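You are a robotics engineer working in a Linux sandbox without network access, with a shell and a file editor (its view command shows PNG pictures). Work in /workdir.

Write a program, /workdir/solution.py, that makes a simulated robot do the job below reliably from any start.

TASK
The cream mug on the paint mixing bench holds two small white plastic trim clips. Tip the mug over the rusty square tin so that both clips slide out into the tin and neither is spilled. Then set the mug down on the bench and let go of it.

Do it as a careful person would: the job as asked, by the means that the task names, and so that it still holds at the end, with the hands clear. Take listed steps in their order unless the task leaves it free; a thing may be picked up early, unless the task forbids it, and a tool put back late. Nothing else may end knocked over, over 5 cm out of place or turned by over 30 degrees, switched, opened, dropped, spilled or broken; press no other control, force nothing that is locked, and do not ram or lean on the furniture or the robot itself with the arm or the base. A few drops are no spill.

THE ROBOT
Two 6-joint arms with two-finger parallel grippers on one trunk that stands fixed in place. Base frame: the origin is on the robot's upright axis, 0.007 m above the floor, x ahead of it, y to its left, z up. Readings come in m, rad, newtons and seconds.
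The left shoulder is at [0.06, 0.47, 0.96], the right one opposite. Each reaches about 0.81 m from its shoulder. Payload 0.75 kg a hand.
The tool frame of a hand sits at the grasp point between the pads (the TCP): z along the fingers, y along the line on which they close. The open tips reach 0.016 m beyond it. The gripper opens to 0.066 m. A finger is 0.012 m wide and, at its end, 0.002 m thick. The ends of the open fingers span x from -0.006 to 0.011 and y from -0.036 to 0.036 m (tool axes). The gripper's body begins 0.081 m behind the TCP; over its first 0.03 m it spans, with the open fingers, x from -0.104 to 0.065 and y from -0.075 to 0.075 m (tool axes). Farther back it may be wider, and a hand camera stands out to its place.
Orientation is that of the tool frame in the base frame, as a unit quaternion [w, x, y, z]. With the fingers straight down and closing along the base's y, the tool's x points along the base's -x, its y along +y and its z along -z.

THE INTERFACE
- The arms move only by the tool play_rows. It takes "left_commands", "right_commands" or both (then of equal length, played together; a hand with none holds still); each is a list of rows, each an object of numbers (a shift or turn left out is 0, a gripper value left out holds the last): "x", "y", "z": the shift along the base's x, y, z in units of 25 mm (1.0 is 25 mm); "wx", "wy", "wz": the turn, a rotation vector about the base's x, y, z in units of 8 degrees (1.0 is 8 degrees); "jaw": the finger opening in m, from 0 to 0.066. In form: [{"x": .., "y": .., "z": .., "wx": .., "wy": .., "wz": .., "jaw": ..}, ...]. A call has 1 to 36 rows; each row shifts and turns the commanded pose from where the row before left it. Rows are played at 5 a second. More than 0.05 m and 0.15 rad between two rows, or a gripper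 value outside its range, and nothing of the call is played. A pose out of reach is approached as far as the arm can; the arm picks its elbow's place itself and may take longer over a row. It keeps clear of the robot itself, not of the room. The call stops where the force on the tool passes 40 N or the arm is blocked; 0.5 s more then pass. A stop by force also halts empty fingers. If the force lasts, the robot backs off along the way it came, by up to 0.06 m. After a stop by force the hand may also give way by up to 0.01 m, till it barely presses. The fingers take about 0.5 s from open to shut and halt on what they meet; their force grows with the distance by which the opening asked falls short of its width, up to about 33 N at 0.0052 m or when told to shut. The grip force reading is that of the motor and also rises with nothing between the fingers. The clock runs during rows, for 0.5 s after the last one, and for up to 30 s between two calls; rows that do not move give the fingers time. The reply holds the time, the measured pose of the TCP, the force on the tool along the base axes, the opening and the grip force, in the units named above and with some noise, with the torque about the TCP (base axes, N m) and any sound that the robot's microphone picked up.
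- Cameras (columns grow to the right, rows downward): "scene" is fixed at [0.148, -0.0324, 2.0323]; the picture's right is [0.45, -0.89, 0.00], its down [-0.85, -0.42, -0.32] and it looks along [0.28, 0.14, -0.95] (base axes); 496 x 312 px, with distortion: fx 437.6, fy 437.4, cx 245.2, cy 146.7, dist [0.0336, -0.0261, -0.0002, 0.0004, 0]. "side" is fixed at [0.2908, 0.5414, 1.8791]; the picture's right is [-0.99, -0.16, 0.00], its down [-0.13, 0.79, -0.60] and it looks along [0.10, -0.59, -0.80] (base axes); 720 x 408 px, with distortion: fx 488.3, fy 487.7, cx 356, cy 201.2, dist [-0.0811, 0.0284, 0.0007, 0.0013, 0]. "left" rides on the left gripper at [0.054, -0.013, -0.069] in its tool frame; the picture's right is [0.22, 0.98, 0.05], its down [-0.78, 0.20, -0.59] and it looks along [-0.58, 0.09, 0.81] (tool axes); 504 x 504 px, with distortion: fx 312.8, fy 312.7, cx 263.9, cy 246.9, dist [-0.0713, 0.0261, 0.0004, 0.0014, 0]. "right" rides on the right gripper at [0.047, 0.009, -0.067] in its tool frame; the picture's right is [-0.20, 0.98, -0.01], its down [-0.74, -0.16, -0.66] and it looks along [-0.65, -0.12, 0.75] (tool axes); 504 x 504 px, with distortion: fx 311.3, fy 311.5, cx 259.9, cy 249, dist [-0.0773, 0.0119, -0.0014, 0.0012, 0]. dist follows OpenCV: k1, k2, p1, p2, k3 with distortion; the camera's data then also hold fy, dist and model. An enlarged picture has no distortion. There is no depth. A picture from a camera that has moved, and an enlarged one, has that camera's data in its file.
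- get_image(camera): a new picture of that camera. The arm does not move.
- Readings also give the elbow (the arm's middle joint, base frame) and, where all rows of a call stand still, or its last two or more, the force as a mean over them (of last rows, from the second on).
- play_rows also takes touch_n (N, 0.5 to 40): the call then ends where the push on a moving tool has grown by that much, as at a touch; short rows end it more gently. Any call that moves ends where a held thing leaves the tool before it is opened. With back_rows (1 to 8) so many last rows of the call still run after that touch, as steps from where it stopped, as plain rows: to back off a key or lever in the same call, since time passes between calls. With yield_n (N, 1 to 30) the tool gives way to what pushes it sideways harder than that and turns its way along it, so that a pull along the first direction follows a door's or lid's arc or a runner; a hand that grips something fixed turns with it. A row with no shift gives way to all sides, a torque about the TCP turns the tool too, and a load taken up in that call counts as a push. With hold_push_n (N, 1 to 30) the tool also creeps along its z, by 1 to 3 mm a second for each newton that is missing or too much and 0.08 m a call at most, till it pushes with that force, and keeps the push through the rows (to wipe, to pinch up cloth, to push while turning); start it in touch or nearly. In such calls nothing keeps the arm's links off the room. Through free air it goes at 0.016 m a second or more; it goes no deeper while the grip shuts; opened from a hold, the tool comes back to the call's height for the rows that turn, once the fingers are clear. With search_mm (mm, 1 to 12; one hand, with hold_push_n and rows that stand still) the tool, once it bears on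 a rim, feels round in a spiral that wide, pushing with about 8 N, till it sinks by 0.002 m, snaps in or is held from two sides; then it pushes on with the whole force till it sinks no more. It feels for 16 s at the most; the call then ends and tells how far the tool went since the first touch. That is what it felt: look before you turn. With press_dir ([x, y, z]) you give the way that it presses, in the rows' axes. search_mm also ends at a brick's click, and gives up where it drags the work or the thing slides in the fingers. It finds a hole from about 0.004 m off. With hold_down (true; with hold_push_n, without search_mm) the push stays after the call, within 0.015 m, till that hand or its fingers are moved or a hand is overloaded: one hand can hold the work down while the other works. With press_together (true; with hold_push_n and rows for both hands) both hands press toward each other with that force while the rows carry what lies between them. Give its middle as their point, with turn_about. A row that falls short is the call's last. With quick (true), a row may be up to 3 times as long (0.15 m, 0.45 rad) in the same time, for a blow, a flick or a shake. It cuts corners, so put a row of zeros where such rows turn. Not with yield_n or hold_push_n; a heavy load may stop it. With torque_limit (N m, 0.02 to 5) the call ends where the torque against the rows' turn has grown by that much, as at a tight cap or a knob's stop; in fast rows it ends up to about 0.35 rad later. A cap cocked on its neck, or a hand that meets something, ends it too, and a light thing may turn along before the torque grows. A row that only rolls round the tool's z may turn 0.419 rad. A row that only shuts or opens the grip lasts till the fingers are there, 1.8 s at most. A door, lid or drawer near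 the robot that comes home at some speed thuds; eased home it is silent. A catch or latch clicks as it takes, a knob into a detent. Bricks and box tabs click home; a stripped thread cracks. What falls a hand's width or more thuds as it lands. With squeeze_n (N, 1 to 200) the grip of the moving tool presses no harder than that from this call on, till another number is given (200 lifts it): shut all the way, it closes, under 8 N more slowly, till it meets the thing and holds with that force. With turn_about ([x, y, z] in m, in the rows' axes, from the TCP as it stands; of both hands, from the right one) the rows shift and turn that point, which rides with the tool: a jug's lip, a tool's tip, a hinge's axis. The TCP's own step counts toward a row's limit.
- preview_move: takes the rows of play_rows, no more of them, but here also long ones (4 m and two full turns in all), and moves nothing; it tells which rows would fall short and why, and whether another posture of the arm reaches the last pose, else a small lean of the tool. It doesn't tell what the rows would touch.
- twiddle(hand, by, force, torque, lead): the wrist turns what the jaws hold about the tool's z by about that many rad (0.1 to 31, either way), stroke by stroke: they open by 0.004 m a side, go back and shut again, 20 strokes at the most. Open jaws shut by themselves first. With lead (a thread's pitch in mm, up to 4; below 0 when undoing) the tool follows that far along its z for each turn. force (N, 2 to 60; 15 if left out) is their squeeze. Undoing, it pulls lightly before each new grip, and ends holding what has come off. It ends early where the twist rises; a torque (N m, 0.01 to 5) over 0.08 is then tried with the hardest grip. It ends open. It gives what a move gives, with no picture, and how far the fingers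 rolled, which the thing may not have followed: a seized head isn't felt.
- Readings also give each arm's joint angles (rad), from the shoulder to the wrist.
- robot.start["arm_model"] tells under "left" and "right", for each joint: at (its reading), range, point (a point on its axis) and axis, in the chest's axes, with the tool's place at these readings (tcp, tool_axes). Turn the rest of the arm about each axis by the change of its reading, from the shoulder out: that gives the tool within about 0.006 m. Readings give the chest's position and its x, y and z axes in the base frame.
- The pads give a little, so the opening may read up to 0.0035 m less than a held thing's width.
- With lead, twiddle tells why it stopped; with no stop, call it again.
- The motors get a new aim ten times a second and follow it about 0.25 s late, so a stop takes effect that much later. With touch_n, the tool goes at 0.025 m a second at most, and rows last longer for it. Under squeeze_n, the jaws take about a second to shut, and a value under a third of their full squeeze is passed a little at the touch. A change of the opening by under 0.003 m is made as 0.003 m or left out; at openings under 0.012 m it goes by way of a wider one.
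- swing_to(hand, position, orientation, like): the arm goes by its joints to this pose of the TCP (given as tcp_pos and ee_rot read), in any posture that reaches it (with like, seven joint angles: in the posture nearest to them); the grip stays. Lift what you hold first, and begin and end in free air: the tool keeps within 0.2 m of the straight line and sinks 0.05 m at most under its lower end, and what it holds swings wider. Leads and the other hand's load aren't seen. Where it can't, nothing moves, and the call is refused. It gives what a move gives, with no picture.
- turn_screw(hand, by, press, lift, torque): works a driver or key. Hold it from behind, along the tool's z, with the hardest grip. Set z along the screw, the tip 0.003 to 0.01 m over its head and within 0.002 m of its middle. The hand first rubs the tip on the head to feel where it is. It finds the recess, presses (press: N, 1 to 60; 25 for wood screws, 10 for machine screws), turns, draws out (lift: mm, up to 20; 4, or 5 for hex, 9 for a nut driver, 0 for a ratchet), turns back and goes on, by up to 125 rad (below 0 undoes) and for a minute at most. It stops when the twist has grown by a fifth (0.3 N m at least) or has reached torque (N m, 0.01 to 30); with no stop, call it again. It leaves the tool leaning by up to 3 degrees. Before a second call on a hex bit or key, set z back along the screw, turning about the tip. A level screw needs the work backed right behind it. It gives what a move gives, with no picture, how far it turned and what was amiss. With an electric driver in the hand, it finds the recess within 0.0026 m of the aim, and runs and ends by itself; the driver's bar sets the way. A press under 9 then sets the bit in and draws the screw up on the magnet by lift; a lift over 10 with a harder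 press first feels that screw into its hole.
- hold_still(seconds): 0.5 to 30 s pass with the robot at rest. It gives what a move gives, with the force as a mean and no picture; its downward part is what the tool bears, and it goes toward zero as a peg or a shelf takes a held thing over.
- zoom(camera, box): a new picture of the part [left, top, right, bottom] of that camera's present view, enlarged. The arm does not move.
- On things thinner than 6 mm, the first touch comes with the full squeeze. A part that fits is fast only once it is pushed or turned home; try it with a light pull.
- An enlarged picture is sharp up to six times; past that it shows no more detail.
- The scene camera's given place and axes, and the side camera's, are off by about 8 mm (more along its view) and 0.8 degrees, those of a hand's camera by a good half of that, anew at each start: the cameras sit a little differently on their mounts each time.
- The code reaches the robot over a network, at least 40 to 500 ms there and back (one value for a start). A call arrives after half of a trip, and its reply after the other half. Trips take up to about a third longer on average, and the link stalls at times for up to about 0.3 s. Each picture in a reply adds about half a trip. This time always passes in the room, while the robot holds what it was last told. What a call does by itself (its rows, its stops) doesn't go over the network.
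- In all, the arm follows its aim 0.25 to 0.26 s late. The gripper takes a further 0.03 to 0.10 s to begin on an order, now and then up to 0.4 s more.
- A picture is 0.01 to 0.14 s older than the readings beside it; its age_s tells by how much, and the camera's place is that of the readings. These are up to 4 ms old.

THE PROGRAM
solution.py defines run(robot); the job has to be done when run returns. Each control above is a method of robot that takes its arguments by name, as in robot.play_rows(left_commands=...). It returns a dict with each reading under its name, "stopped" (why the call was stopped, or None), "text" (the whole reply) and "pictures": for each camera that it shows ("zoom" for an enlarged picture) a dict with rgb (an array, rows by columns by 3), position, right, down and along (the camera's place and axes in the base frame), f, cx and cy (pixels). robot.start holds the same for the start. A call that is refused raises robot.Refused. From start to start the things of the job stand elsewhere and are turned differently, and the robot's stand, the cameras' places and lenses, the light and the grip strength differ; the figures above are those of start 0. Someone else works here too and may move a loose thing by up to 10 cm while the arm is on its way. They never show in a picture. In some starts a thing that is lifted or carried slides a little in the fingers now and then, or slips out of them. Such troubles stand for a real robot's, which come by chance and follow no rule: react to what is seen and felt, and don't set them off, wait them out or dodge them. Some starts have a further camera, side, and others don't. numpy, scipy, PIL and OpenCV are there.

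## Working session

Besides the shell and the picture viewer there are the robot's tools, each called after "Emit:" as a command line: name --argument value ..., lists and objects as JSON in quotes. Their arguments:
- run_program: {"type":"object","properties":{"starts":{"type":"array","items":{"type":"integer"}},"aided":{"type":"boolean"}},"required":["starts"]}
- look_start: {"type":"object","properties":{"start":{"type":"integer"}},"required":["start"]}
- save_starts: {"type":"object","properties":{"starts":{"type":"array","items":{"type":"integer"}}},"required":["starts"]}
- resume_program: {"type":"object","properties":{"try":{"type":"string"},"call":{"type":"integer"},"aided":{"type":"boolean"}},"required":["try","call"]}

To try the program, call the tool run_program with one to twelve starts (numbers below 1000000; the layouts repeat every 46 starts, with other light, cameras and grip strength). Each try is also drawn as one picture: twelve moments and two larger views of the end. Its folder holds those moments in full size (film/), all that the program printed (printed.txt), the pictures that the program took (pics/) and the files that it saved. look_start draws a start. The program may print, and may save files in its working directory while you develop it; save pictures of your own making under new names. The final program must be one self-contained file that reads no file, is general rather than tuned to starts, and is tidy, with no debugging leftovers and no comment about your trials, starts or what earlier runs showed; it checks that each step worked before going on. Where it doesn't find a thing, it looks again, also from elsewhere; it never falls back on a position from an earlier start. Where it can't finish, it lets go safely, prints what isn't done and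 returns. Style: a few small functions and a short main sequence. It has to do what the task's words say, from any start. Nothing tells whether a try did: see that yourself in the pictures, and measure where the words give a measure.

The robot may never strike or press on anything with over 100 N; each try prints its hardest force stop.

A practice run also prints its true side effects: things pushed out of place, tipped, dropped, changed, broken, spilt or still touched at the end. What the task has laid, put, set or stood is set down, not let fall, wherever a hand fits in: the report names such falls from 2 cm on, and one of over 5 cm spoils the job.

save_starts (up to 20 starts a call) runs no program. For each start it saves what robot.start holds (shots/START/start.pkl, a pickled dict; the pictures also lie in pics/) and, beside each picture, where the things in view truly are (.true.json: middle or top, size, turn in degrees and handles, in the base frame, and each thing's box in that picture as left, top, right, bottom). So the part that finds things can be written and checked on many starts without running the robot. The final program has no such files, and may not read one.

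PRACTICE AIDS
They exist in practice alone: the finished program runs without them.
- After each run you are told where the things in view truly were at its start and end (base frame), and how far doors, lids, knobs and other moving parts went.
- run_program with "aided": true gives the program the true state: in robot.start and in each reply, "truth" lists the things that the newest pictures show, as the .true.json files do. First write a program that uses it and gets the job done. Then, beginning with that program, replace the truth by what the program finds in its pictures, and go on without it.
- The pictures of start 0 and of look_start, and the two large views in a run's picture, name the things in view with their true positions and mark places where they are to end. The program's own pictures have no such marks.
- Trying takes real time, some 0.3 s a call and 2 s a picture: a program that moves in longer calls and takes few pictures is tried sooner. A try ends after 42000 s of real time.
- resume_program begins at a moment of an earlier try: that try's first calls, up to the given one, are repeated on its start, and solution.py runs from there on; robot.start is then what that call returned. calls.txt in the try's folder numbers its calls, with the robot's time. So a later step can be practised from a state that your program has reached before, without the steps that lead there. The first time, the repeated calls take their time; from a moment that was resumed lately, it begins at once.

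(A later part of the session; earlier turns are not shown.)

View /workdir/view/a.png

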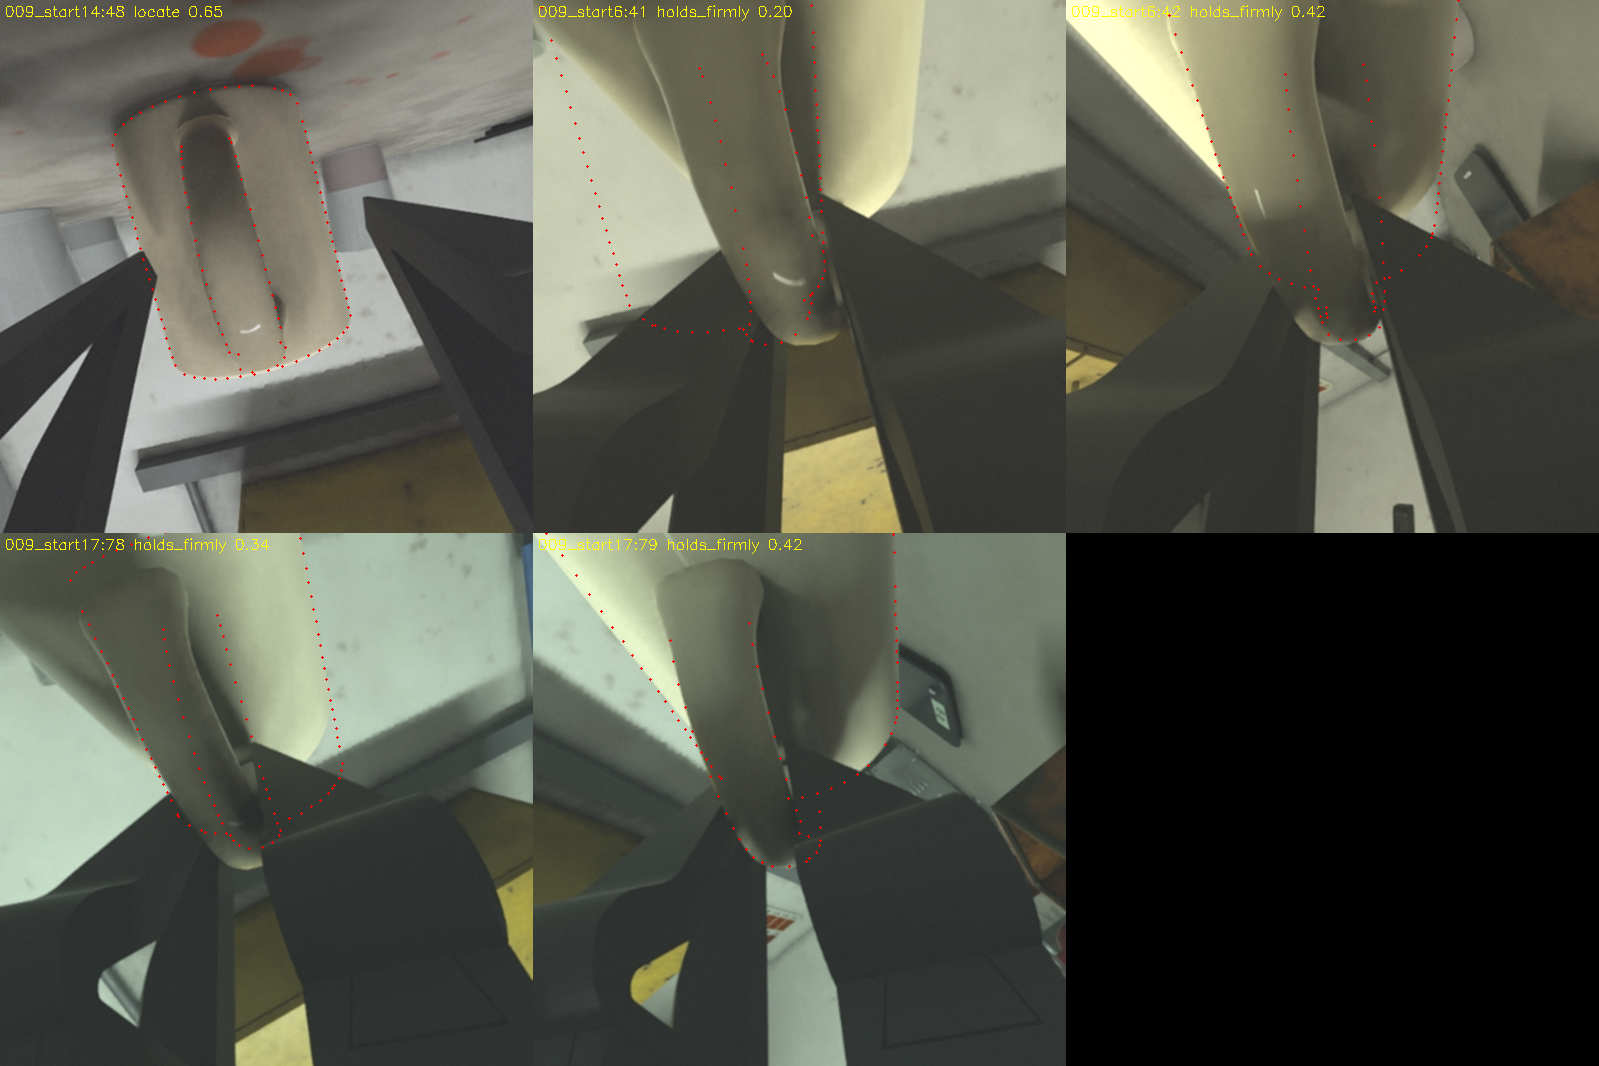

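```bash
cd /workdir && ls -la . dev runs view | head -120 && wc -l dev/*.py
```

```text
.:
total 68
drwxr-xr-x  9 agent agent  4096 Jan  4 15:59 .
drwxr-xr-x 22 root  root   4096 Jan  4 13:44 ..
drwxr-xr-x  2 agent agent  4096 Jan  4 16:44 __pycache__
drwxr-xr-x  2 agent agent  4096 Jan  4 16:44 dev
drwxr-xr-x  2 agent agent  4096 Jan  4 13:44 pics
drwxr-xr-x 31 agent agent  4096 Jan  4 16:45 runs
drwxr-xr-x 42 agent agent  4096 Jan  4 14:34 shots
-rw-r--r--  1 agent agent 31880 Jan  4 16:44 solution.py
drwxr-xr-x  3 agent agent  4096 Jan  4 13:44 start0
drwxr-xr-x  2 agent agent  4096 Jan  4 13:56 view

dev:
total 55800
drwxr-xr-x 2 agent agent     4096 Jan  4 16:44 .
drwxr-xr-x 9 agent agent     4096 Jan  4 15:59 ..
-rw-r--r-- 1 agent agent      720 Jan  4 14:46 c1.py
-rw-r--r-- 1 agent agent      605 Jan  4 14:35 cam.py
-rw-r--r-- 1 agent agent     1747 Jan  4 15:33 dbg.py
-rw-r--r-- 1 agent agent     1786 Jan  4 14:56 exp1.py
-rw-r--r-- 1 agent agent      746 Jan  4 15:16 exp2.py
-rw-r--r-- 1 agent agent     2195 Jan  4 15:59 exp3.py
-rw-r--r-- 1 agent agent     1335 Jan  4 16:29 exp4.py
-rw-r--r-- 1 agent agent     2852 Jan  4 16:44 exp5.py
-rw-r--r-- 1 agent agent      614 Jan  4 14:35 f1.py
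-rw-r--r-- 1 agent agent     3629 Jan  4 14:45 f2.py
-rw-r--r-- 1 agent agent 56928703 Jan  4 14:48 fits.pkl
-rw-r--r-- 1 agent agent     3090 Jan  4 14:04 lib0.py
-rw-r--r-- 1 agent agent    27281 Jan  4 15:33 main.py
-rw-r--r-- 1 agent agent    20725 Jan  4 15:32 main_v1.py
-rw-r--r-- 1 agent agent    27281 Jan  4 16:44 main_v2.py
-rw-r--r-- 1 agent agent      747 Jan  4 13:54 mont.py
-rw-r--r-- 1 agent agent     1541 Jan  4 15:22 ov.py
-rw-r--r-- 1 agent agent      956 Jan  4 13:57 rect.py
-rw-r--r-- 1 agent agent      383 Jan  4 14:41 show.py
-rw-r--r-- 1 agent agent      606 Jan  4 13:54 summ.py
-rw-r--r-- 1 agent agent     1781 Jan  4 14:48 t1.py
-rw-r--r-- 1 agent agent      877 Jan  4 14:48 t2.py
-rw-r--r-- 1 agent agent      760 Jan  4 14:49 t3.py
-rw-r--r-- 1 agent agent     1094 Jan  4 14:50 t4.py
-rw-r--r-- 1 agent agent      623 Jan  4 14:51 t5.py
-rw-r--r-- 1 agent agent     1050 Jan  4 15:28 t6.py
-rw-r--r-- 1 agent agent      565 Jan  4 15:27 t7.py
-rw-r--r-- 1 agent agent     1179 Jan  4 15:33 t8.py
-rw-r--r-- 1 agent agent      477 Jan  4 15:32 t9.py
-rw-r--r-- 1 agent agent      765 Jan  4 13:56 tile.py
-rw-r--r-- 1 agent agent    10472 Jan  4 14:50 vis.py

runs:
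total 124
drwxr-xr-x 31 agent agent 4096 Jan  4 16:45 .
drwxr-xr-x  9 agent agent 4096 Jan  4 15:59 ..
drwxr-xr-x  4 agent agent 4096 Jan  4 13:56 002_start13
drwxr-xr-x  4 agent agent 4096 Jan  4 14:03 003_start13
drwxr-xr-x  4 agent agent 4096 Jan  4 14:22 004_start1
drwxr-xr-x  4 agent agent 4096 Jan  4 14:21 004_start18
drwxr-xr-x  4 agent agent 4096 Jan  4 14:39 006_start0
drwxr-xr-x  4 agent agent 4096 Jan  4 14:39 006_start2
drwxr-xr-x  4 agent agent 4096 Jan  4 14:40 006_start3
drwxr-xr-x  4 agent agent 4096 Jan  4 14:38 006_start5
drwxr-xr-x  4 agent agent 4096 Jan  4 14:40 006_start6
drwxr-xr-x  4 agent agent 4096 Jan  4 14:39 006_start7
drwxr-xr-x  4 agent agent 4096 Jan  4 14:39 006_start8
drwxr-xr-x  4 agent agent 4096 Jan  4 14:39 006_start9
drwxr-xr-x  4 agent agent 4096 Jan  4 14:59 007_start1
drwxr-xr-x  4 agent agent 4096 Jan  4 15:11 007_start18
drwxr-xr-x  4 agent agent 4096 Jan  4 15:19 008_start0
drwxr-xr-x  4 agent agent 4096 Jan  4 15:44 009_start14
drwxr-xr-x  4 agent agent 4096 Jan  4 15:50 009_start17
drwxr-xr-x  4 agent agent 4096 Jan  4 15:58 009_start18
drwxr-xr-x  4 agent agent 4096 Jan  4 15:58 009_start58
drwxr-xr-x  4 agent agent 4096 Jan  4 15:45 009_start6
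drwxr-xr-x  4 agent agent 4096 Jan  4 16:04 010_start14
drwxr-xr-x  4 agent agent 4096 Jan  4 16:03 010_start17
drwxr-xr-x  4 agent agent 4096 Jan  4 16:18 010_start18
drwxr-xr-x  4 agent agent 4096 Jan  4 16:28 010_start6
drwxr-xr-x  4 agent agent 4096 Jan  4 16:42 011_start14
drwxr-xr-x  4 agent agent 4096 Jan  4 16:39 011_start17
drwxr-xr-x  4 agent agent 4096 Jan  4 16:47 012_start14
drwxr-xr-x  4 agent agent 4096 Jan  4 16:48 012_start17
drwxr-xr-x  4 agent agent 4096 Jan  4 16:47 012_start18

view:
total 6648
drwxr-xr-x 2 agent agent    4096 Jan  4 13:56 .
drwxr-xr-x 9 agent agent    4096 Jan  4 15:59 ..
-rw-r--r-- 1 agent agent 1513020 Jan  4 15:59 a.png
-rw-r--r-- 1 agent agent 4074640 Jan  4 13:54 m1.png
-rw-r--r-- 1 agent agent 1205430 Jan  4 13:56 m2.png
    12 dev/c1.py
     9 dev/cam.py
    30 dev/dbg.py
    26 dev/exp1.py
    12 dev/exp2.py
    41 dev/exp3.py
    25 dev/exp4.py
    44 dev/exp5.py
    11 dev/f1.py
    57 dev/f2.py
    61 dev/lib0.py
   569 dev/main.py
   435 dev/main_v1.py
   569 dev/main_v2.py
    15 dev/mont.py
    26 dev/ov.py
    21 dev/rect.py
     9 dev/show.py
    12 dev/summ.py
    28 dev/t1.py
    17 dev/t2.py
    14 dev/t3.py
    19 dev/t4.py
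    10 dev/t5.py
    23 dev/t6.py
    10 dev/t7.py
    22 dev/t8.py
     8 dev/t9.py
    13 dev/tile.py
   226 dev/vis.py
  2374 total
```

```bash
cd /workdir && cat dev/main.py
```

```text
"""Tip the two trim clips out of the cream mug into the rusty tin, then set the mug down.

Poses are 4 x 4 matrices. The frame of the mug and that of the tin sit in the middle of the foot
with z up; the mug's handle is on its -x side. A hand's frame sits at the TCP with x along the
fingers, y along their closing line and the hand camera on its -z side.
"""
from collections import namedtuple

import cv2
import numpy as np
from numpy.linalg import inv, norm
from scipy.interpolate import CubicSpline
from scipy.spatial.transform import Rotation

UP = np.array([0.0, 0.0, 1.0])
MUG_RADIUS, MUG_HEIGHT = 0.039, 0.095
TIN_HALF, TIN_HEIGHT = 0.062, 0.125
SEARCH_LEVEL = 0.88     # level on which pictures are searched; the hand camera measures the bench
CARRY_HEIGHT = 0.17     # of the mug's foot over the bench
GRIP_PITCH = 25         # dip of the fingers as they take the handle
CARRY_PITCH = 12        # dip of the fingers while they carry and tip the mug
EASY_STRETCH = 0.88     # share of an arm's length up to which it moves well
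OPEN = 0.066
GRIP = (0.014, -0.003)
BLURS = np.array([0.6, 1.5, 3, 6, 12])


class Trouble(Exception):
    """A step did not work."""


# ---------------------------------------------------------------- geometry

def frame(position=(0, 0, 0), yaw=0.0, pitch=0.0, roll=0.0):
    """A pose whose x axis has the heading yaw and dips by pitch (degrees)."""
    pose = np.eye(4)
    pose[:3, :3] = Rotation.from_euler("ZYX", [yaw, pitch, roll], degrees=True).as_matrix()
    pose[:3, 3] = position
    return pose


def place(poses, points):
    return points @ np.swapaxes(poses[..., :3, :3], -1, -2) + poses[..., None, :3, 3]


def unit(vectors):
    return vectors / (norm(vectors, axis=-1, keepdims=True) + 1e-12)


def heading(vector):
    return np.degrees(np.arctan2(vector[1], vector[0]))


def gap(start, goal):
    """Shift (m) and turn (rotation vector, degrees) that lead from one pose to another."""
    turn = Rotation.from_matrix(goal[:3, :3] @ start[:3, :3].T).as_rotvec(degrees=True)
    return goal[:3, 3] - start[:3, 3], turn


def raised(pose, height):
    return frame(height * UP) @ pose


def along(poses, count=7):
    """Poses on the straight ways from each given pose to the next."""
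    shares = np.linspace(0, 1, count)[:, None]
    parts = np.repeat(np.array(poses[:-1])[:, None], count, 1)
    for part, goal in zip(parts, poses[1:]):
        shift, turn = gap(part[0], goal)
        part[:, :3, :3] = Rotation.from_rotvec(shares * turn, degrees=True).as_matrix() @ part[:, :3, :3]
        part[:, :3, 3] += shares * shift
    return parts.reshape(-1, 4, 4)


# ---------------------------------------------------------------- shapes

def arc(centre, radius, first, last, count):
    return centre + radius * np.exp(1j * np.radians(np.linspace(first, last, count)))


def ring(radius, height, count=24):
    circle = arc(0, radius, 0, 360, count + 1)[1:]
    return np.c_[circle.real, circle.imag, np.full(count, height)]


def sweep(path, profile):
    """Grid of points and normals of a profile drawn along a level path (both complex)."""
    outward = -1j * np.gradient(path)
    flat = path[:, None] + (outward / abs(outward))[:, None] * profile.real
    points = np.dstack(np.broadcast_arrays(flat.real, flat.imag, profile.imag))
    return np.dstack([points, unit(np.cross(*np.gradient(points, axis=(0, 1))))])


def outline(surfaces, inside, eye):
    """Evenly spread points, with tangents, of the outline that surfaces show to an eye."""
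    found = []
    for grid in surfaces:
        for rows in grid, grid.swapaxes(0, 1):
            facing = ((rows[..., :3] - eye) * rows[..., 3:]).sum(-1)
            i, j = np.nonzero(facing[:-1] * facing[1:] < 0)
            share = facing[i, j] / (facing[i, j] - facing[i + 1, j])
            found.append(rows[i, j] + share[:, None] * (rows[i + 1, j] - rows[i, j]))
    points, normals = np.hsplit(np.vstack(found), 2)
    rays = unit(eye - points)
    keep = np.unique(rays * norm(eye - 0.05 * UP) // 0.004, axis=0, return_index=True)[1]
    keep = keep[~inside(points[keep] + np.arange(0, 0.12, 0.004)[:, None, None] * rays[keep]).any(0)]
    return points[keep], np.cross(normals, rays)[keep]


HANDLE = CubicSpline(range(9), [38.5 + 18j, 51 + 23j, 61 + 32j, 68.5 + 46j, 71.5 + 58.5j,
                                68.5 + 70j, 62 + 79j, 52 + 82j, 40 + 78j])(np.linspace(1, 7, 24)) / 1000
MUG_WALL = np.r_[arc(-3.3 + 5.2j, 2.2, -100, -10, 4), np.linspace(-1.1 + 12j, 90j, 20),
                 arc(-2.3 + 92.7j, 2.3, 0, 200, 6)] / 1000
HANDLE_SECTION = arc(0, 0.0054, 1, 361, 13) - arc(0, 0.0014, -1, -361, 13)
MUG_SURFACES = [sweep(arc(0, MUG_RADIUS, 0, 360, 49), MUG_WALL),
                sweep(HANDLE, HANDLE_SECTION)[..., [0, 2, 1, 3, 5, 4]] * [-1, 1, 1, -1, 1, 1]]
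TIN_PLAN = np.outer([1, 1j, -1, -1j], np.r_[np.linspace(60 - 54j, 60 + 54j, 20), arc(57 + 57j, 3, 0, 90, 3)])
TIN_SURFACES = [sweep(TIN_PLAN.ravel() / 1000, profile / 1000) for profile in
                (np.r_[arc(-1 + 2j, 2, -100, 0, 4), np.linspace(5j, 118j, 16)], arc(123j, 2, -60, 240, 8))]
HANDLE_BAR = (-0.07, 0, 0.065)
MUG_HULL = np.r_[ring(MUG_RADIUS, MUG_HEIGHT), ring(MUG_RADIUS, 0), [HANDLE_BAR]]
HAND_HULL = np.array([(x, side * y, z) for side in (-1, 1) for x, y, z in (
    (0, 42, 0), (-40, 60, 0), (-81, 75, -20), (-81, 75, 20), (-125, 75, -20), (-81, 25, 104), (-70, 30, -65),
    (-180, 45, -30), (-240, 45, -30))]) / 1000


def in_mug(points):
    x, y, z = np.moveaxis(points, -1, 0)
    inside = (np.hypot(x, y) < MUG_RADIUS - 0.0025) & (abs(z - MUG_HEIGHT / 2) < MUG_HEIGHT / 2 - 0.004)
    near = (abs(y) < 0.004) & (x < -MUG_RADIUS)
    inside[near] = abs((1j * z - x)[near, None] - HANDLE).min(1) < 0.003
    return inside


def in_tin(points):
    return (abs(points - TIN_HEIGHT / 2 * UP) < TIN_HALF - 0.004).all(-1)


def finger_corners(opening):
    """Corners of both fingers' outlines as the hand camera sees them, in the hand's frame."""
    one = np.array([[-35, 5, 20.7], [16.7, 0, 2.3], [16.7, 0, -7.6], [16.7, 2.2, -7.6], [-15, 15.7, -14]]) / 1000
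    one[:, 1] += opening / 2
    return one[::-1] * [1, -1, 1], one


def finger_outline(opening):
    lines = [np.linspace(a, b, int(norm(b - a) / 0.0016))[1:-1] for corners in finger_corners(opening)
             for a, b in zip(corners, corners[1:]) if norm(b - a) > 0.008]
    return np.vstack(lines), unit(np.vstack([np.gradient(line, axis=0) for line in lines]))


# tone: a picture that is higher on the thing than round it; colour: one that is 1 on it and 0 elsewhere
Thing = namedtuple("Thing", "name radius height least_score outline tone colour")
MUG = Thing("mug", MUG_RADIUS, MUG_HEIGHT, 0.36, lambda eye: outline(MUG_SURFACES, in_mug, eye),
            lambda view: view.warm, lambda view: view.cream())
TIN = Thing("tin", TIN_HALF, TIN_HEIGHT, 0.25, lambda eye: outline(TIN_SURFACES, in_tin, eye),
            lambda view: -view.light / 3, lambda view: view.rust())


# ---------------------------------------------------------------- pictures

def sample(image, pixels):
    pixels = np.atleast_2d(pixels).astype(np.complex64)
    return cv2.remap(image, pixels.real.copy(), pixels.imag.copy(), cv2.INTER_LINEAR)


def slope(image):
    return (cv2.Scharr(image, -1, 1, 0) + 1j * cv2.Scharr(image, -1, 0, 1)) / 32


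def level_grid(near, far, right, left, step):
    return np.mgrid[near:far:step, right:left:step, 0:1].reshape(3, -1).T + SEARCH_LEVEL * UP


class View:
    """One picture with its camera. Places in it are complex: column + i row."""

    def __init__(self, picture):
        self.picture = picture
        self.pose = np.eye(4)
        self.pose[:3] = np.column_stack([picture[key] for key in ("right", "down", "along", "position")])
        rgb = np.asarray(picture["rgb"], np.float32)
        red, green, blue = np.moveaxis(np.log(cv2.GaussianBlur(rgb, (0, 0), 1.1) + 12), 2, 0)
        self.warm, self.red = red - blue, red - green
        self.light = np.log(cv2.GaussianBlur(rgb.mean(2), (0, 0), 0.8) + 25)
        self.free = np.ones_like(self.light)

    def pixels(self, points):
        lens = self.picture
        k1, k2, p1, p2, k3 = lens.get("dist", np.zeros(5))
        local = (points - self.pose[:3, 3]) @ self.pose[:3, :3]
        flat = (local[..., 0] + 1j * local[..., 1]) / np.maximum(local[..., 2], 0.005)
        r2 = np.minimum(abs(flat) ** 2, 2)
        flat = flat * (1 + r2 * (k1 + r2 * (k2 + r2 * k3)) + 2 * (p2 * flat.real + p1 * flat.imag))
        flat = flat + r2 * complex(p2, p1)
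        return lens["cx"] + lens["f"] * flat.real + 1j * (lens["cy"] + lens.get("fy", lens["f"]) * flat.imag)

    def region(self, corners):
        """Mask of the convex body that has these corners."""
        pixels = self.pixels(corners)
        polygon = cv2.convexHull(np.c_[pixels.real, pixels.imag].astype(np.int32))
        return cv2.fillPoly(np.zeros_like(self.light), [polygon], 1)

    def hide(self, corners):
        self.free *= 1 - cv2.dilate(self.region(corners), np.ones((9, 9)))

    def hide_fingers(self, hand, opening):
        for corners in finger_corners(opening):
            corners[[0, -1]] += 0.5 * (corners[[0, -1]] - corners[[1, -2]])
            self.hide(place(hand, corners))

    def eye_in(self, pose):
        return (inv(pose) @ self.pose)[:3, 3]

    def scale(self, point):
        """Pixels to the metre at a point."""
        return self.picture["f"] / norm(point - self.pose[:3, 3])

    def against_bench(self):
        """Warmth, redness and lightness, each less that of the bench's grey."""
        grey = self.free * (abs(self.warm) < 0.4)
        bench = self.pixels(level_grid(0.35, 0.75, -0.35, 0.35, 0.02))
        values = sample(np.dstack([self.warm, self.red, self.light, grey]), bench)[0]
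        values = values[values[:, 3] >= values[:, 3].max() - 0.01]
        warm, red, light, _ = np.median(values[values[:, 2] >= np.percentile(values[:, 2], 30)], 0)
        return self.warm - warm, self.red - red, self.light - light

    def cream(self):
        warm, red, _ = self.against_bench()
        return np.clip(warm / 0.06 - 0.3, 0, 1) * (warm < 0.35) * (red < np.minimum(0.02 + warm / 2, 0.13))

    def rust(self):
        warm, red, light = self.against_bench()
        brown = np.clip(warm / 0.2, 0, 1) * (red > 0.35 * warm) * (red < 0.1 + 0.7 * warm) * (light < 0)
        return 0.7 * brown + 0.3 * np.clip(-light / 0.4, 0, 1)

    def edges(self, tone):
        """Ever more blurred maps of the edges' directions and of the way in which the tone rises."""
        def crest(field, floor):
            return self.free * field / (cv2.dilate(abs(field), np.ones((3, 3))) + floor ** 2)

        rise = slope(tone)
        lines = crest(slope(self.light) ** 2 + slope(2.5 * self.warm) ** 2, 0.02)
        steps = crest(rise * abs(rise), 0.012)
        maps = np.dstack([0.65 * lines.real, 0.65 * lines.imag, 0.35 * steps.real, 0.35 * steps.imag])
        return [cv2.GaussianBlur(maps, (0, 0), blur) * np.float32(np.hypot(1, blur)) for blur in BLURS]

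    def agreement(self, edges, poses, points, tangents):
        """For each pose, how well each point of an outline lies on an edge."""
        pixels = self.pixels(place(poses, points))
        inward = 1j * (self.pixels(place(poses, points + 1e-4 * tangents)) - pixels)
        inward /= abs(inward) + 1e-12
        wanted = np.stack([(inward ** 2).real, (inward ** 2).imag, inward.real, inward.imag], -1)
        return (sample(edges, pixels) * wanted).sum(-1)


def search(view, edges, shape, guess, spread, pivot, seed, rounds):
    """One narrowing random search for the pose at which an outline follows the edges: (score, pose)."""
    def posed(steps):
        change = np.tile(np.eye(4), (len(steps), 1, 1))
        change[:, :3, :3] = Rotation.from_rotvec(steps[:, 3:] * spread[3:], degrees=True).as_matrix()
        change[:, :3, 3] = steps[:, :3] * spread[:3] / 1000 + pivot - change[:, :3, :3] @ pivot
        return guess @ change

    random = np.random.default_rng(seed)
    mean, scatter = np.zeros(6), np.eye(6)
    for count in [600] * 2 + [200] * rounds:
        steps = np.vstack([mean, random.multivariate_normal(mean, scatter, count)])
        poses = posed(steps)
        points, tangents = shape(view.eye_in(poses[0]))
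        if len(points) < 10:
            return 0.0, guess
        stray = np.median(view.pixels(place(poses[:30], points)).std(0))
        scores = view.agreement(edges[abs(BLURS - stray / 4).argmin()], poses, points, tangents).mean(1)
        best = steps[np.argsort(0.003 * (steps ** 2).sum(1) - scores)[:20]]
        scatter = 0.35 * scatter + 0.65 * (best - mean).T @ (best - mean) / len(best)
        mean = best.mean(0)
    pose = posed(mean[None])[0]
    in_sight = max(sample(view.free, view.pixels(place(pose, points))).sum(), len(points) / 3)
    return view.agreement(edges[0], pose, points, tangents).sum() / in_sight, pose


def fit(view, thing, guesses, spread, pivot=(0, 0, 0.06), rounds=18):
    """Best (score, pose) of a thing near the guesses. spread: mm along and degrees about its axes."""
    edges = view.edges(thing.tone(view))
    return max((search(view, edges, thing.outline, guess, np.array(spread), pivot, seed, rounds)
                for seed, guess in enumerate(guesses)), key=lambda found: found[0])


def turn_to_handle(view, mug):
    """Turn the mug about its axis till the handle follows edges that the body leaves over: (score, pose)."""
    body = view.pixels(place(mug, outline(MUG_SURFACES[:1], in_mug, view.eye_in(mug))[0]))
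    edges = view.edges(MUG.tone(view))[1]

    def score(pose):
        points, tangents = outline(MUG_SURFACES[1:], in_mug, view.eye_in(pose))
        if len(points) == 0:
            return 0.0
        apart = abs(view.pixels(place(pose, points))[:, None] - body).min(1) > 0.003 * view.scale(mug[:3, 3])
        return np.where(apart, view.agreement(edges, pose, points, tangents), 0.15).sum() / max(len(points), 25)

    best = max((mug @ frame(yaw=yaw) for yaw in range(360)), key=score)
    return score(best), best


def locate(view, thing, guess, spread):
    """The pose of a standing thing near a guess, however it is turned, or None if it is not there."""
    score, pose = fit(view, thing, [guess @ frame(yaw=yaw) for yaw in (0, 0, -30, 30)], spread)
    if thing is MUG:
        score, pose = turn_to_handle(view, pose)
        if score > 0.22:
            score, pose = fit(view, thing, [pose], np.minimum(spread, 2))
    return pose if score > thing.least_score else None


def likely_places(view, thing):
    """Places on the bench at which a picture shows a patch of the thing's colour and size."""
    spots, colour = level_grid(0.2, 0.86, -0.5, 0.6, 0.01), np.float32(thing.colour(view) * view.free)

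    def share(width, height):
        around = ring(width * thing.radius, height * thing.height, 12)
        return sample(colour, view.pixels(spots[:, None] + around)).mean(1)

    merit = (share(0.8, 1) + share(0.4, 0.7) + share(0.8, 0.3)) / 3 - 0.7 * share(2, 0.5)
    for _ in range(2):
        best = merit.argmax()
        if merit[best] > 0.3:
            yield spots[best]
        merit[norm(spots - spots[best], axis=1) < 2 * thing.radius] = 0


# ---------------------------------------------------------------- the robot

class Arm:
    """One arm with its gripper and hand camera."""

    def __init__(self, robot, side):
        self.robot, self.side, self.reply = robot, side, robot.start
        self.home = self.pose
        self.mount = inv(self.pose) @ View(robot.start["pictures"][side]).pose
        self.held = None
        model = robot.start["arm_model"][side]
        joints = np.array([model["point"][1], model["point"][3], model["point"][5], model["tcp"]])
        self.shoulder = joints[0] + robot.start["chest position"]
        self.lengths = norm(np.diff(joints, axis=0), axis=1)

    @property
    def pose(self):
        tool = frame(self.reply[self.side + "_tcp_pos"])
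        tool[:3, :3] = Rotation.from_quat(np.roll(self.reply[self.side + "_ee_rot"], -1)).as_matrix()
        return tool @ frame(pitch=-90)

    @property
    def opening(self):
        return self.reply[self.side + "_gripper_width"]

    def wrist(self, poses):
        """The way from the shoulder to the wrist."""
        return poses[..., :3, 3] - self.lengths[2] * poses[..., :3, 0] - self.shoulder

    def drawn_in(self, pose):
        """The pose, shifted level toward the shoulder as far as it takes to reach it with ease."""
        x, y, z = self.wrist(pose)
        easy = np.sqrt((EASY_STRETCH * self.lengths[:2].sum()) ** 2 - z ** 2)
        return frame(np.array([x, y, 0]) * min(easy / np.hypot(x, y) - 1, 0)) @ pose

    def stretch(self, poses):
        """Share of the arm's length that a way through these poses needs; infinite if the wrist cannot follow."""
        upper, fore, _ = self.lengths
        poses = along(poses)
        x, y, z = self.wrist(poses).T
        span = norm([x, y, z], axis=0)
        bend = np.arccos(np.clip((span ** 2 + fore ** 2 - upper ** 2) / (2 * span * fore), -1, 1))
        forearm = Rotation.from_euler("ZY", np.c_[np.arctan2(y, x), bend - np.arcsin(z / span)])
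        twist, tilt, roll = (forearm.inv() * Rotation.from_matrix(poses[:, :3, :3])).as_euler("XYX", True).T
        winding = abs(np.unwrap([twist, roll], period=360)).max()
        if winding > 163 or tilt.min() < 12 or tilt.max() > 120 or span.min() < 0.18:
            return np.inf
        return span.max() / (upper + fore)

    def play(self, rows):
        """Play rows and tell whether they ran to their end."""
        for first in range(0, len(rows), 36):
            self.reply = self.robot.play_rows(**{self.side + "_commands": rows[first:first + 36]})
            if self.held is not None and (self.opening < 0.004 or "left the tool" in str(self.reply["stopped"])):
                raise Trouble("the mug slipped out of the fingers")
            if self.reply["stopped"]:
                return False
        return True

    def shift(self, shift, turn=np.zeros(3), pace=1.0):
        count = int(max(norm(shift) / 0.025, norm(turn) / 7) / pace) + 1
        values = np.r_[shift / 0.025, turn / 8] / count
        return self.play([dict(zip(("x", "y", "z", "wx", "wy", "wz"), values.tolist()))] * count)

    def move(self, goal, within=0.01, pace=1.0):
        """Go to a pose, making up for what the soft joints fall short."""
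        stops, extra = int(not self.shift(*gap(self.pose, goal), pace)), np.zeros(3)
        for _ in range(10):
            shift, turn = gap(self.pose, goal)
            turn *= norm(turn) > 4
            if norm(shift) < within and not turn.any() or stops > 3 or norm(extra) > 0.06:
                break
            if self.shift(shift, turn, pace / 2):
                extra += shift * (norm(shift) < 0.06)
            else:
                stops, extra = stops + 1, np.zeros(3)
        shift, turn = gap(self.pose, goal)
        if norm(shift) > 2 * within + 0.004 or norm(turn) > 10:
            raise Trouble(f"the {self.side} hand did not get to its goal")

    def jaw(self, opening):
        steps = np.linspace(self.opening, opening, 6)[1:].clip(0, OPEN)
        self.play([{"jaw": step} for step in steps.tolist()] + [{}] * 3)

    def view(self, picture=None):
        """A picture of the hand camera, new unless given, with the fingers masked."""
        view = View(picture or self.robot.get_image(camera=self.side)["pictures"][self.side])
        view.pose = self.pose @ self.mount
        view.hide_fingers(self.pose, self.opening)
        return view

    def find_own_fingers(self):
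        """Correct the camera's place on the hand by where it sees the open fingers."""
        view, lines = self.view(), finger_outline(self.opening)
        view.free[:] = 1
        fingers = TIN._replace(name="fingers", outline=lambda eye: lines)
        score, hand = fit(view, fingers, [self.pose] * 3, (5, 5, 5, 0, 0, 0))
        if score > 0.45:
            self.mount = inv(hand) @ view.pose

    def holds_firmly(self):
        """See how the mug sits in the fingers, and tell whether it sits as it should."""
        score, mug = fit(self.view(), MUG, [self.pose @ self.held] * 3, (4, 3, 4, 3, 10, 8), HANDLE_BAR)
        if score < MUG.least_score:
            return False
        self.held = inv(self.pose) @ mug
        lean = np.degrees(np.arcsin(-self.held[0, 2]))
        return self.opening < 0.0108 and abs(lean - GRIP_PITCH) < 13


class Eyes:
    """Finds things with the fixed cameras and, where they fail, with the camera of an idle hand."""

    def __init__(self, robot, arms):
        self.robot, self.arms = robot, arms
        self.fixed = [name for name in ("scene", "side") if name in robot.start["pictures"]]

    def cameras(self, spot, busy=None):
        """The cameras that may show a spot; an idle hand turns toward it when its turn comes."""
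        yield from self.fixed
        for side, arm in self.arms.items():
            if arm is not busy:
                way = spot - arm.home[:3, 3]
                dip = np.degrees(np.arcsin(-unit(way)[2]))
                arm.move(frame(arm.home[:3, 3], heading(way), min(dip + 20, 90)), 0.03)
                yield side

    def view(self, camera):
        if camera in self.arms:
            return self.arms[camera].view()
        return View(self.robot.get_image(camera=camera)["pictures"][camera])

    def close_up(self, camera, whole, centre, radius):
        """An enlarged view of a ball round centre, or None if that is out of the picture."""
        middle, (rows, columns) = whole.pixels(centre), whole.light.shape
        if not (0 < middle.real < columns and 0 < middle.imag < rows):
            return None
        half = max(whole.scale(centre) * radius, rows / 12)
        box = np.clip(np.tile([middle.real, middle.imag], 2) + half * np.array([-1, -1, 1, 1]), 0, [columns, rows] * 2)
        picture = self.robot.zoom(camera=camera, box=box.astype(int).tolist())["pictures"]["zoom"]
        return self.arms[camera].view(picture) if camera in self.arms else View(picture)

    def recognise(self, camera, whole, thing):
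        """The pose of a thing standing on the bench as one camera sees it, or None."""
        slack = (10, 3, 3) if camera in self.arms else (4, 0, 0)
        for spot in likely_places(whole, thing):
            _, rough = fit(whole, thing, [frame(spot, yaw) for yaw in (0, 120, 240)], (18, 18, *slack, 20), rounds=8)
            view = self.close_up(camera, whole, rough[:3, 3] + thing.height / 2 * UP, thing.radius + 0.08)
            pose = view and locate(view, thing, rough, (5, 5, *slack, 10))
            if pose is not None:
                return pose
        return None

    def find(self, things, busy=None):
        """Poses of things on the bench, all from the same camera if one shows them all."""
        known = [None] * len(things)
        for camera in self.cameras(np.array([0.5, 0, SEARCH_LEVEL]), busy):
            whole = self.view(camera)
            seen = [self.recognise(camera, whole, thing) for thing in things]
            if all(pose is not None for pose in seen):
                return seen
            known = [new if old is None else old for old, new in zip(known, seen)]
        for thing, pose in zip(things, known):
            if pose is None:
                raise Trouble(f"no camera shows the {thing.name} standing on the bench")
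        return known

    def tin_under_mug(self, arm, tin):
        """The tin's pose as the arm reckons it, from a picture that shows both the tin and the held mug."""
        mug = arm.pose @ arm.held
        for camera in self.cameras(mug[:3, 3], arm):
            view = self.close_up(camera, self.view(camera), (mug[:3, 3] + raised(tin, TIN_HEIGHT)[:3, 3]) / 2, 0.17)
            if view:
                score, seen = fit(view, MUG, [mug] * 4, (14, 14, 3, 3, 3, 3), level=True)
                view.hide(place(seen, MUG_HULL))
                view.hide(place(seen @ inv(arm.held), HAND_HULL))
                under = locate(view, TIN, tin, (14, 14, 3, 0, 0, 10))
                if score > MUG.least_score and under is not None:
                    shift = under[:3, 3] - tin[:3, 3] + (place(mug, MUG_HULL) - place(seen, MUG_HULL)).mean(0)
                    return frame(shift * [1, 1, 0]) @ tin
        raise Trouble("no camera shows the tin under the mug")


# ---------------------------------------------------------------- planning

def approach(arm, mug, skew):
    """Hand poses that lead from above to the grip, with the fingertips well inside the handle's loop."""
    bar = mug @ frame(HANDLE_BAR, skew)
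    above, *nearer = [bar @ frame((x, 0, z), pitch=GRIP_PITCH + more) for x, z, more in
                      ((-0.08, 0.125, 30), (-0.05, 0.015, 3), (-0.014, 0.006, 0), (*GRIP, 0))]
    return [arm.drawn_in(above)] + nearer


def lifting(arm, grip):
    """Hand poses that raise the mug from the bench to its carrying height."""
    top = frame(grip[:3, 3] + CARRY_HEIGHT * UP, heading(grip[:3, 0]), CARRY_PITCH)
    return [grip, raised(grip, 0.03), arm.drawn_in(top)]


def tipping(held, tin, yaw, sign):
    """Hand poses that roll the mug over about its lip, which stays above the middle of the tin."""
    hands = [frame(yaw=yaw, pitch=CARRY_PITCH, roll=sign * roll) for roll in (0, 60, 95, 120, 150)]
    pouring, rim = hands[3] @ held, ring(MUG_RADIUS, MUG_HEIGHT)
    lip = rim[place(pouring, rim)[:, 2].argmin()]
    aim = tin[:3, 3] - 0.018 * unit(pouring[:3, 2] * [1, 1, 0])
    for hand in hands:
        lowest = min(place(hand @ held, MUG_HULL)[:, 2].min() - 0.045, place(hand, HAND_HULL)[:, 2].min())
        hand[:3, 3] = *(aim - place(hand @ held, lip)[0])[:2], tin[2, 3] + TIN_HEIGHT - lowest
    return hands


def way_to_pour(arm, start, held, tin):
    """The heading and sense of the roll that suit an arm best: (stretch, yaw, sign)."""
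    bearing = heading(tin[:3, 3] - arm.shoulder)
    ways = [(bearing + sign * offset, sign) for offset in (30, 23, 40, 55, 17) for sign in (-1, 1)]
    rated = [(max(arm.stretch([start] + tipping(held, tin, *way)), EASY_STRETCH), *way) for way in ways]
    return min(rated, key=lambda way: way[0])


def strain(arm, mug, skew, tin, then=None):
    """How near its limits an arm gets as it takes the mug and pours, or moves the mug to the pose then."""
    poses = approach(arm, mug, skew)
    held = inv(poses[-1]) @ mug
    poses += lifting(arm, poses[-1])
    if then is not None:
        poses += (approach(arm, then, skew) + lifting(arm, then @ inv(held)))[::-1]
    hull = place(inv(tin) @ along(poses), HAND_HULL)
    room = np.maximum(abs(hull[..., :2]).max(-1) - TIN_HALF, hull[..., 2] - TIN_HEIGHT).min()
    stretch = max(arm.stretch([arm.home] + poses), EASY_STRETCH)
    if then is None and stretch < 1:
        stretch = max(stretch, way_to_pour(arm, poses[-1], held, tin)[0])
    return stretch + (skew / 80) ** 2 + 100 * max(0.025 - room, 0) ** 2


def best_grip(arms, mug, tin, then=None):
    """The arm and the fingers' skew against the handle that need the least strain: (strain, arm, skew)."""
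    return min(((strain(arm, mug, skew, tin, then), arm, skew) for arm in arms for skew in range(-20, 21, 5)),
               key=lambda grip: grip[0])
```

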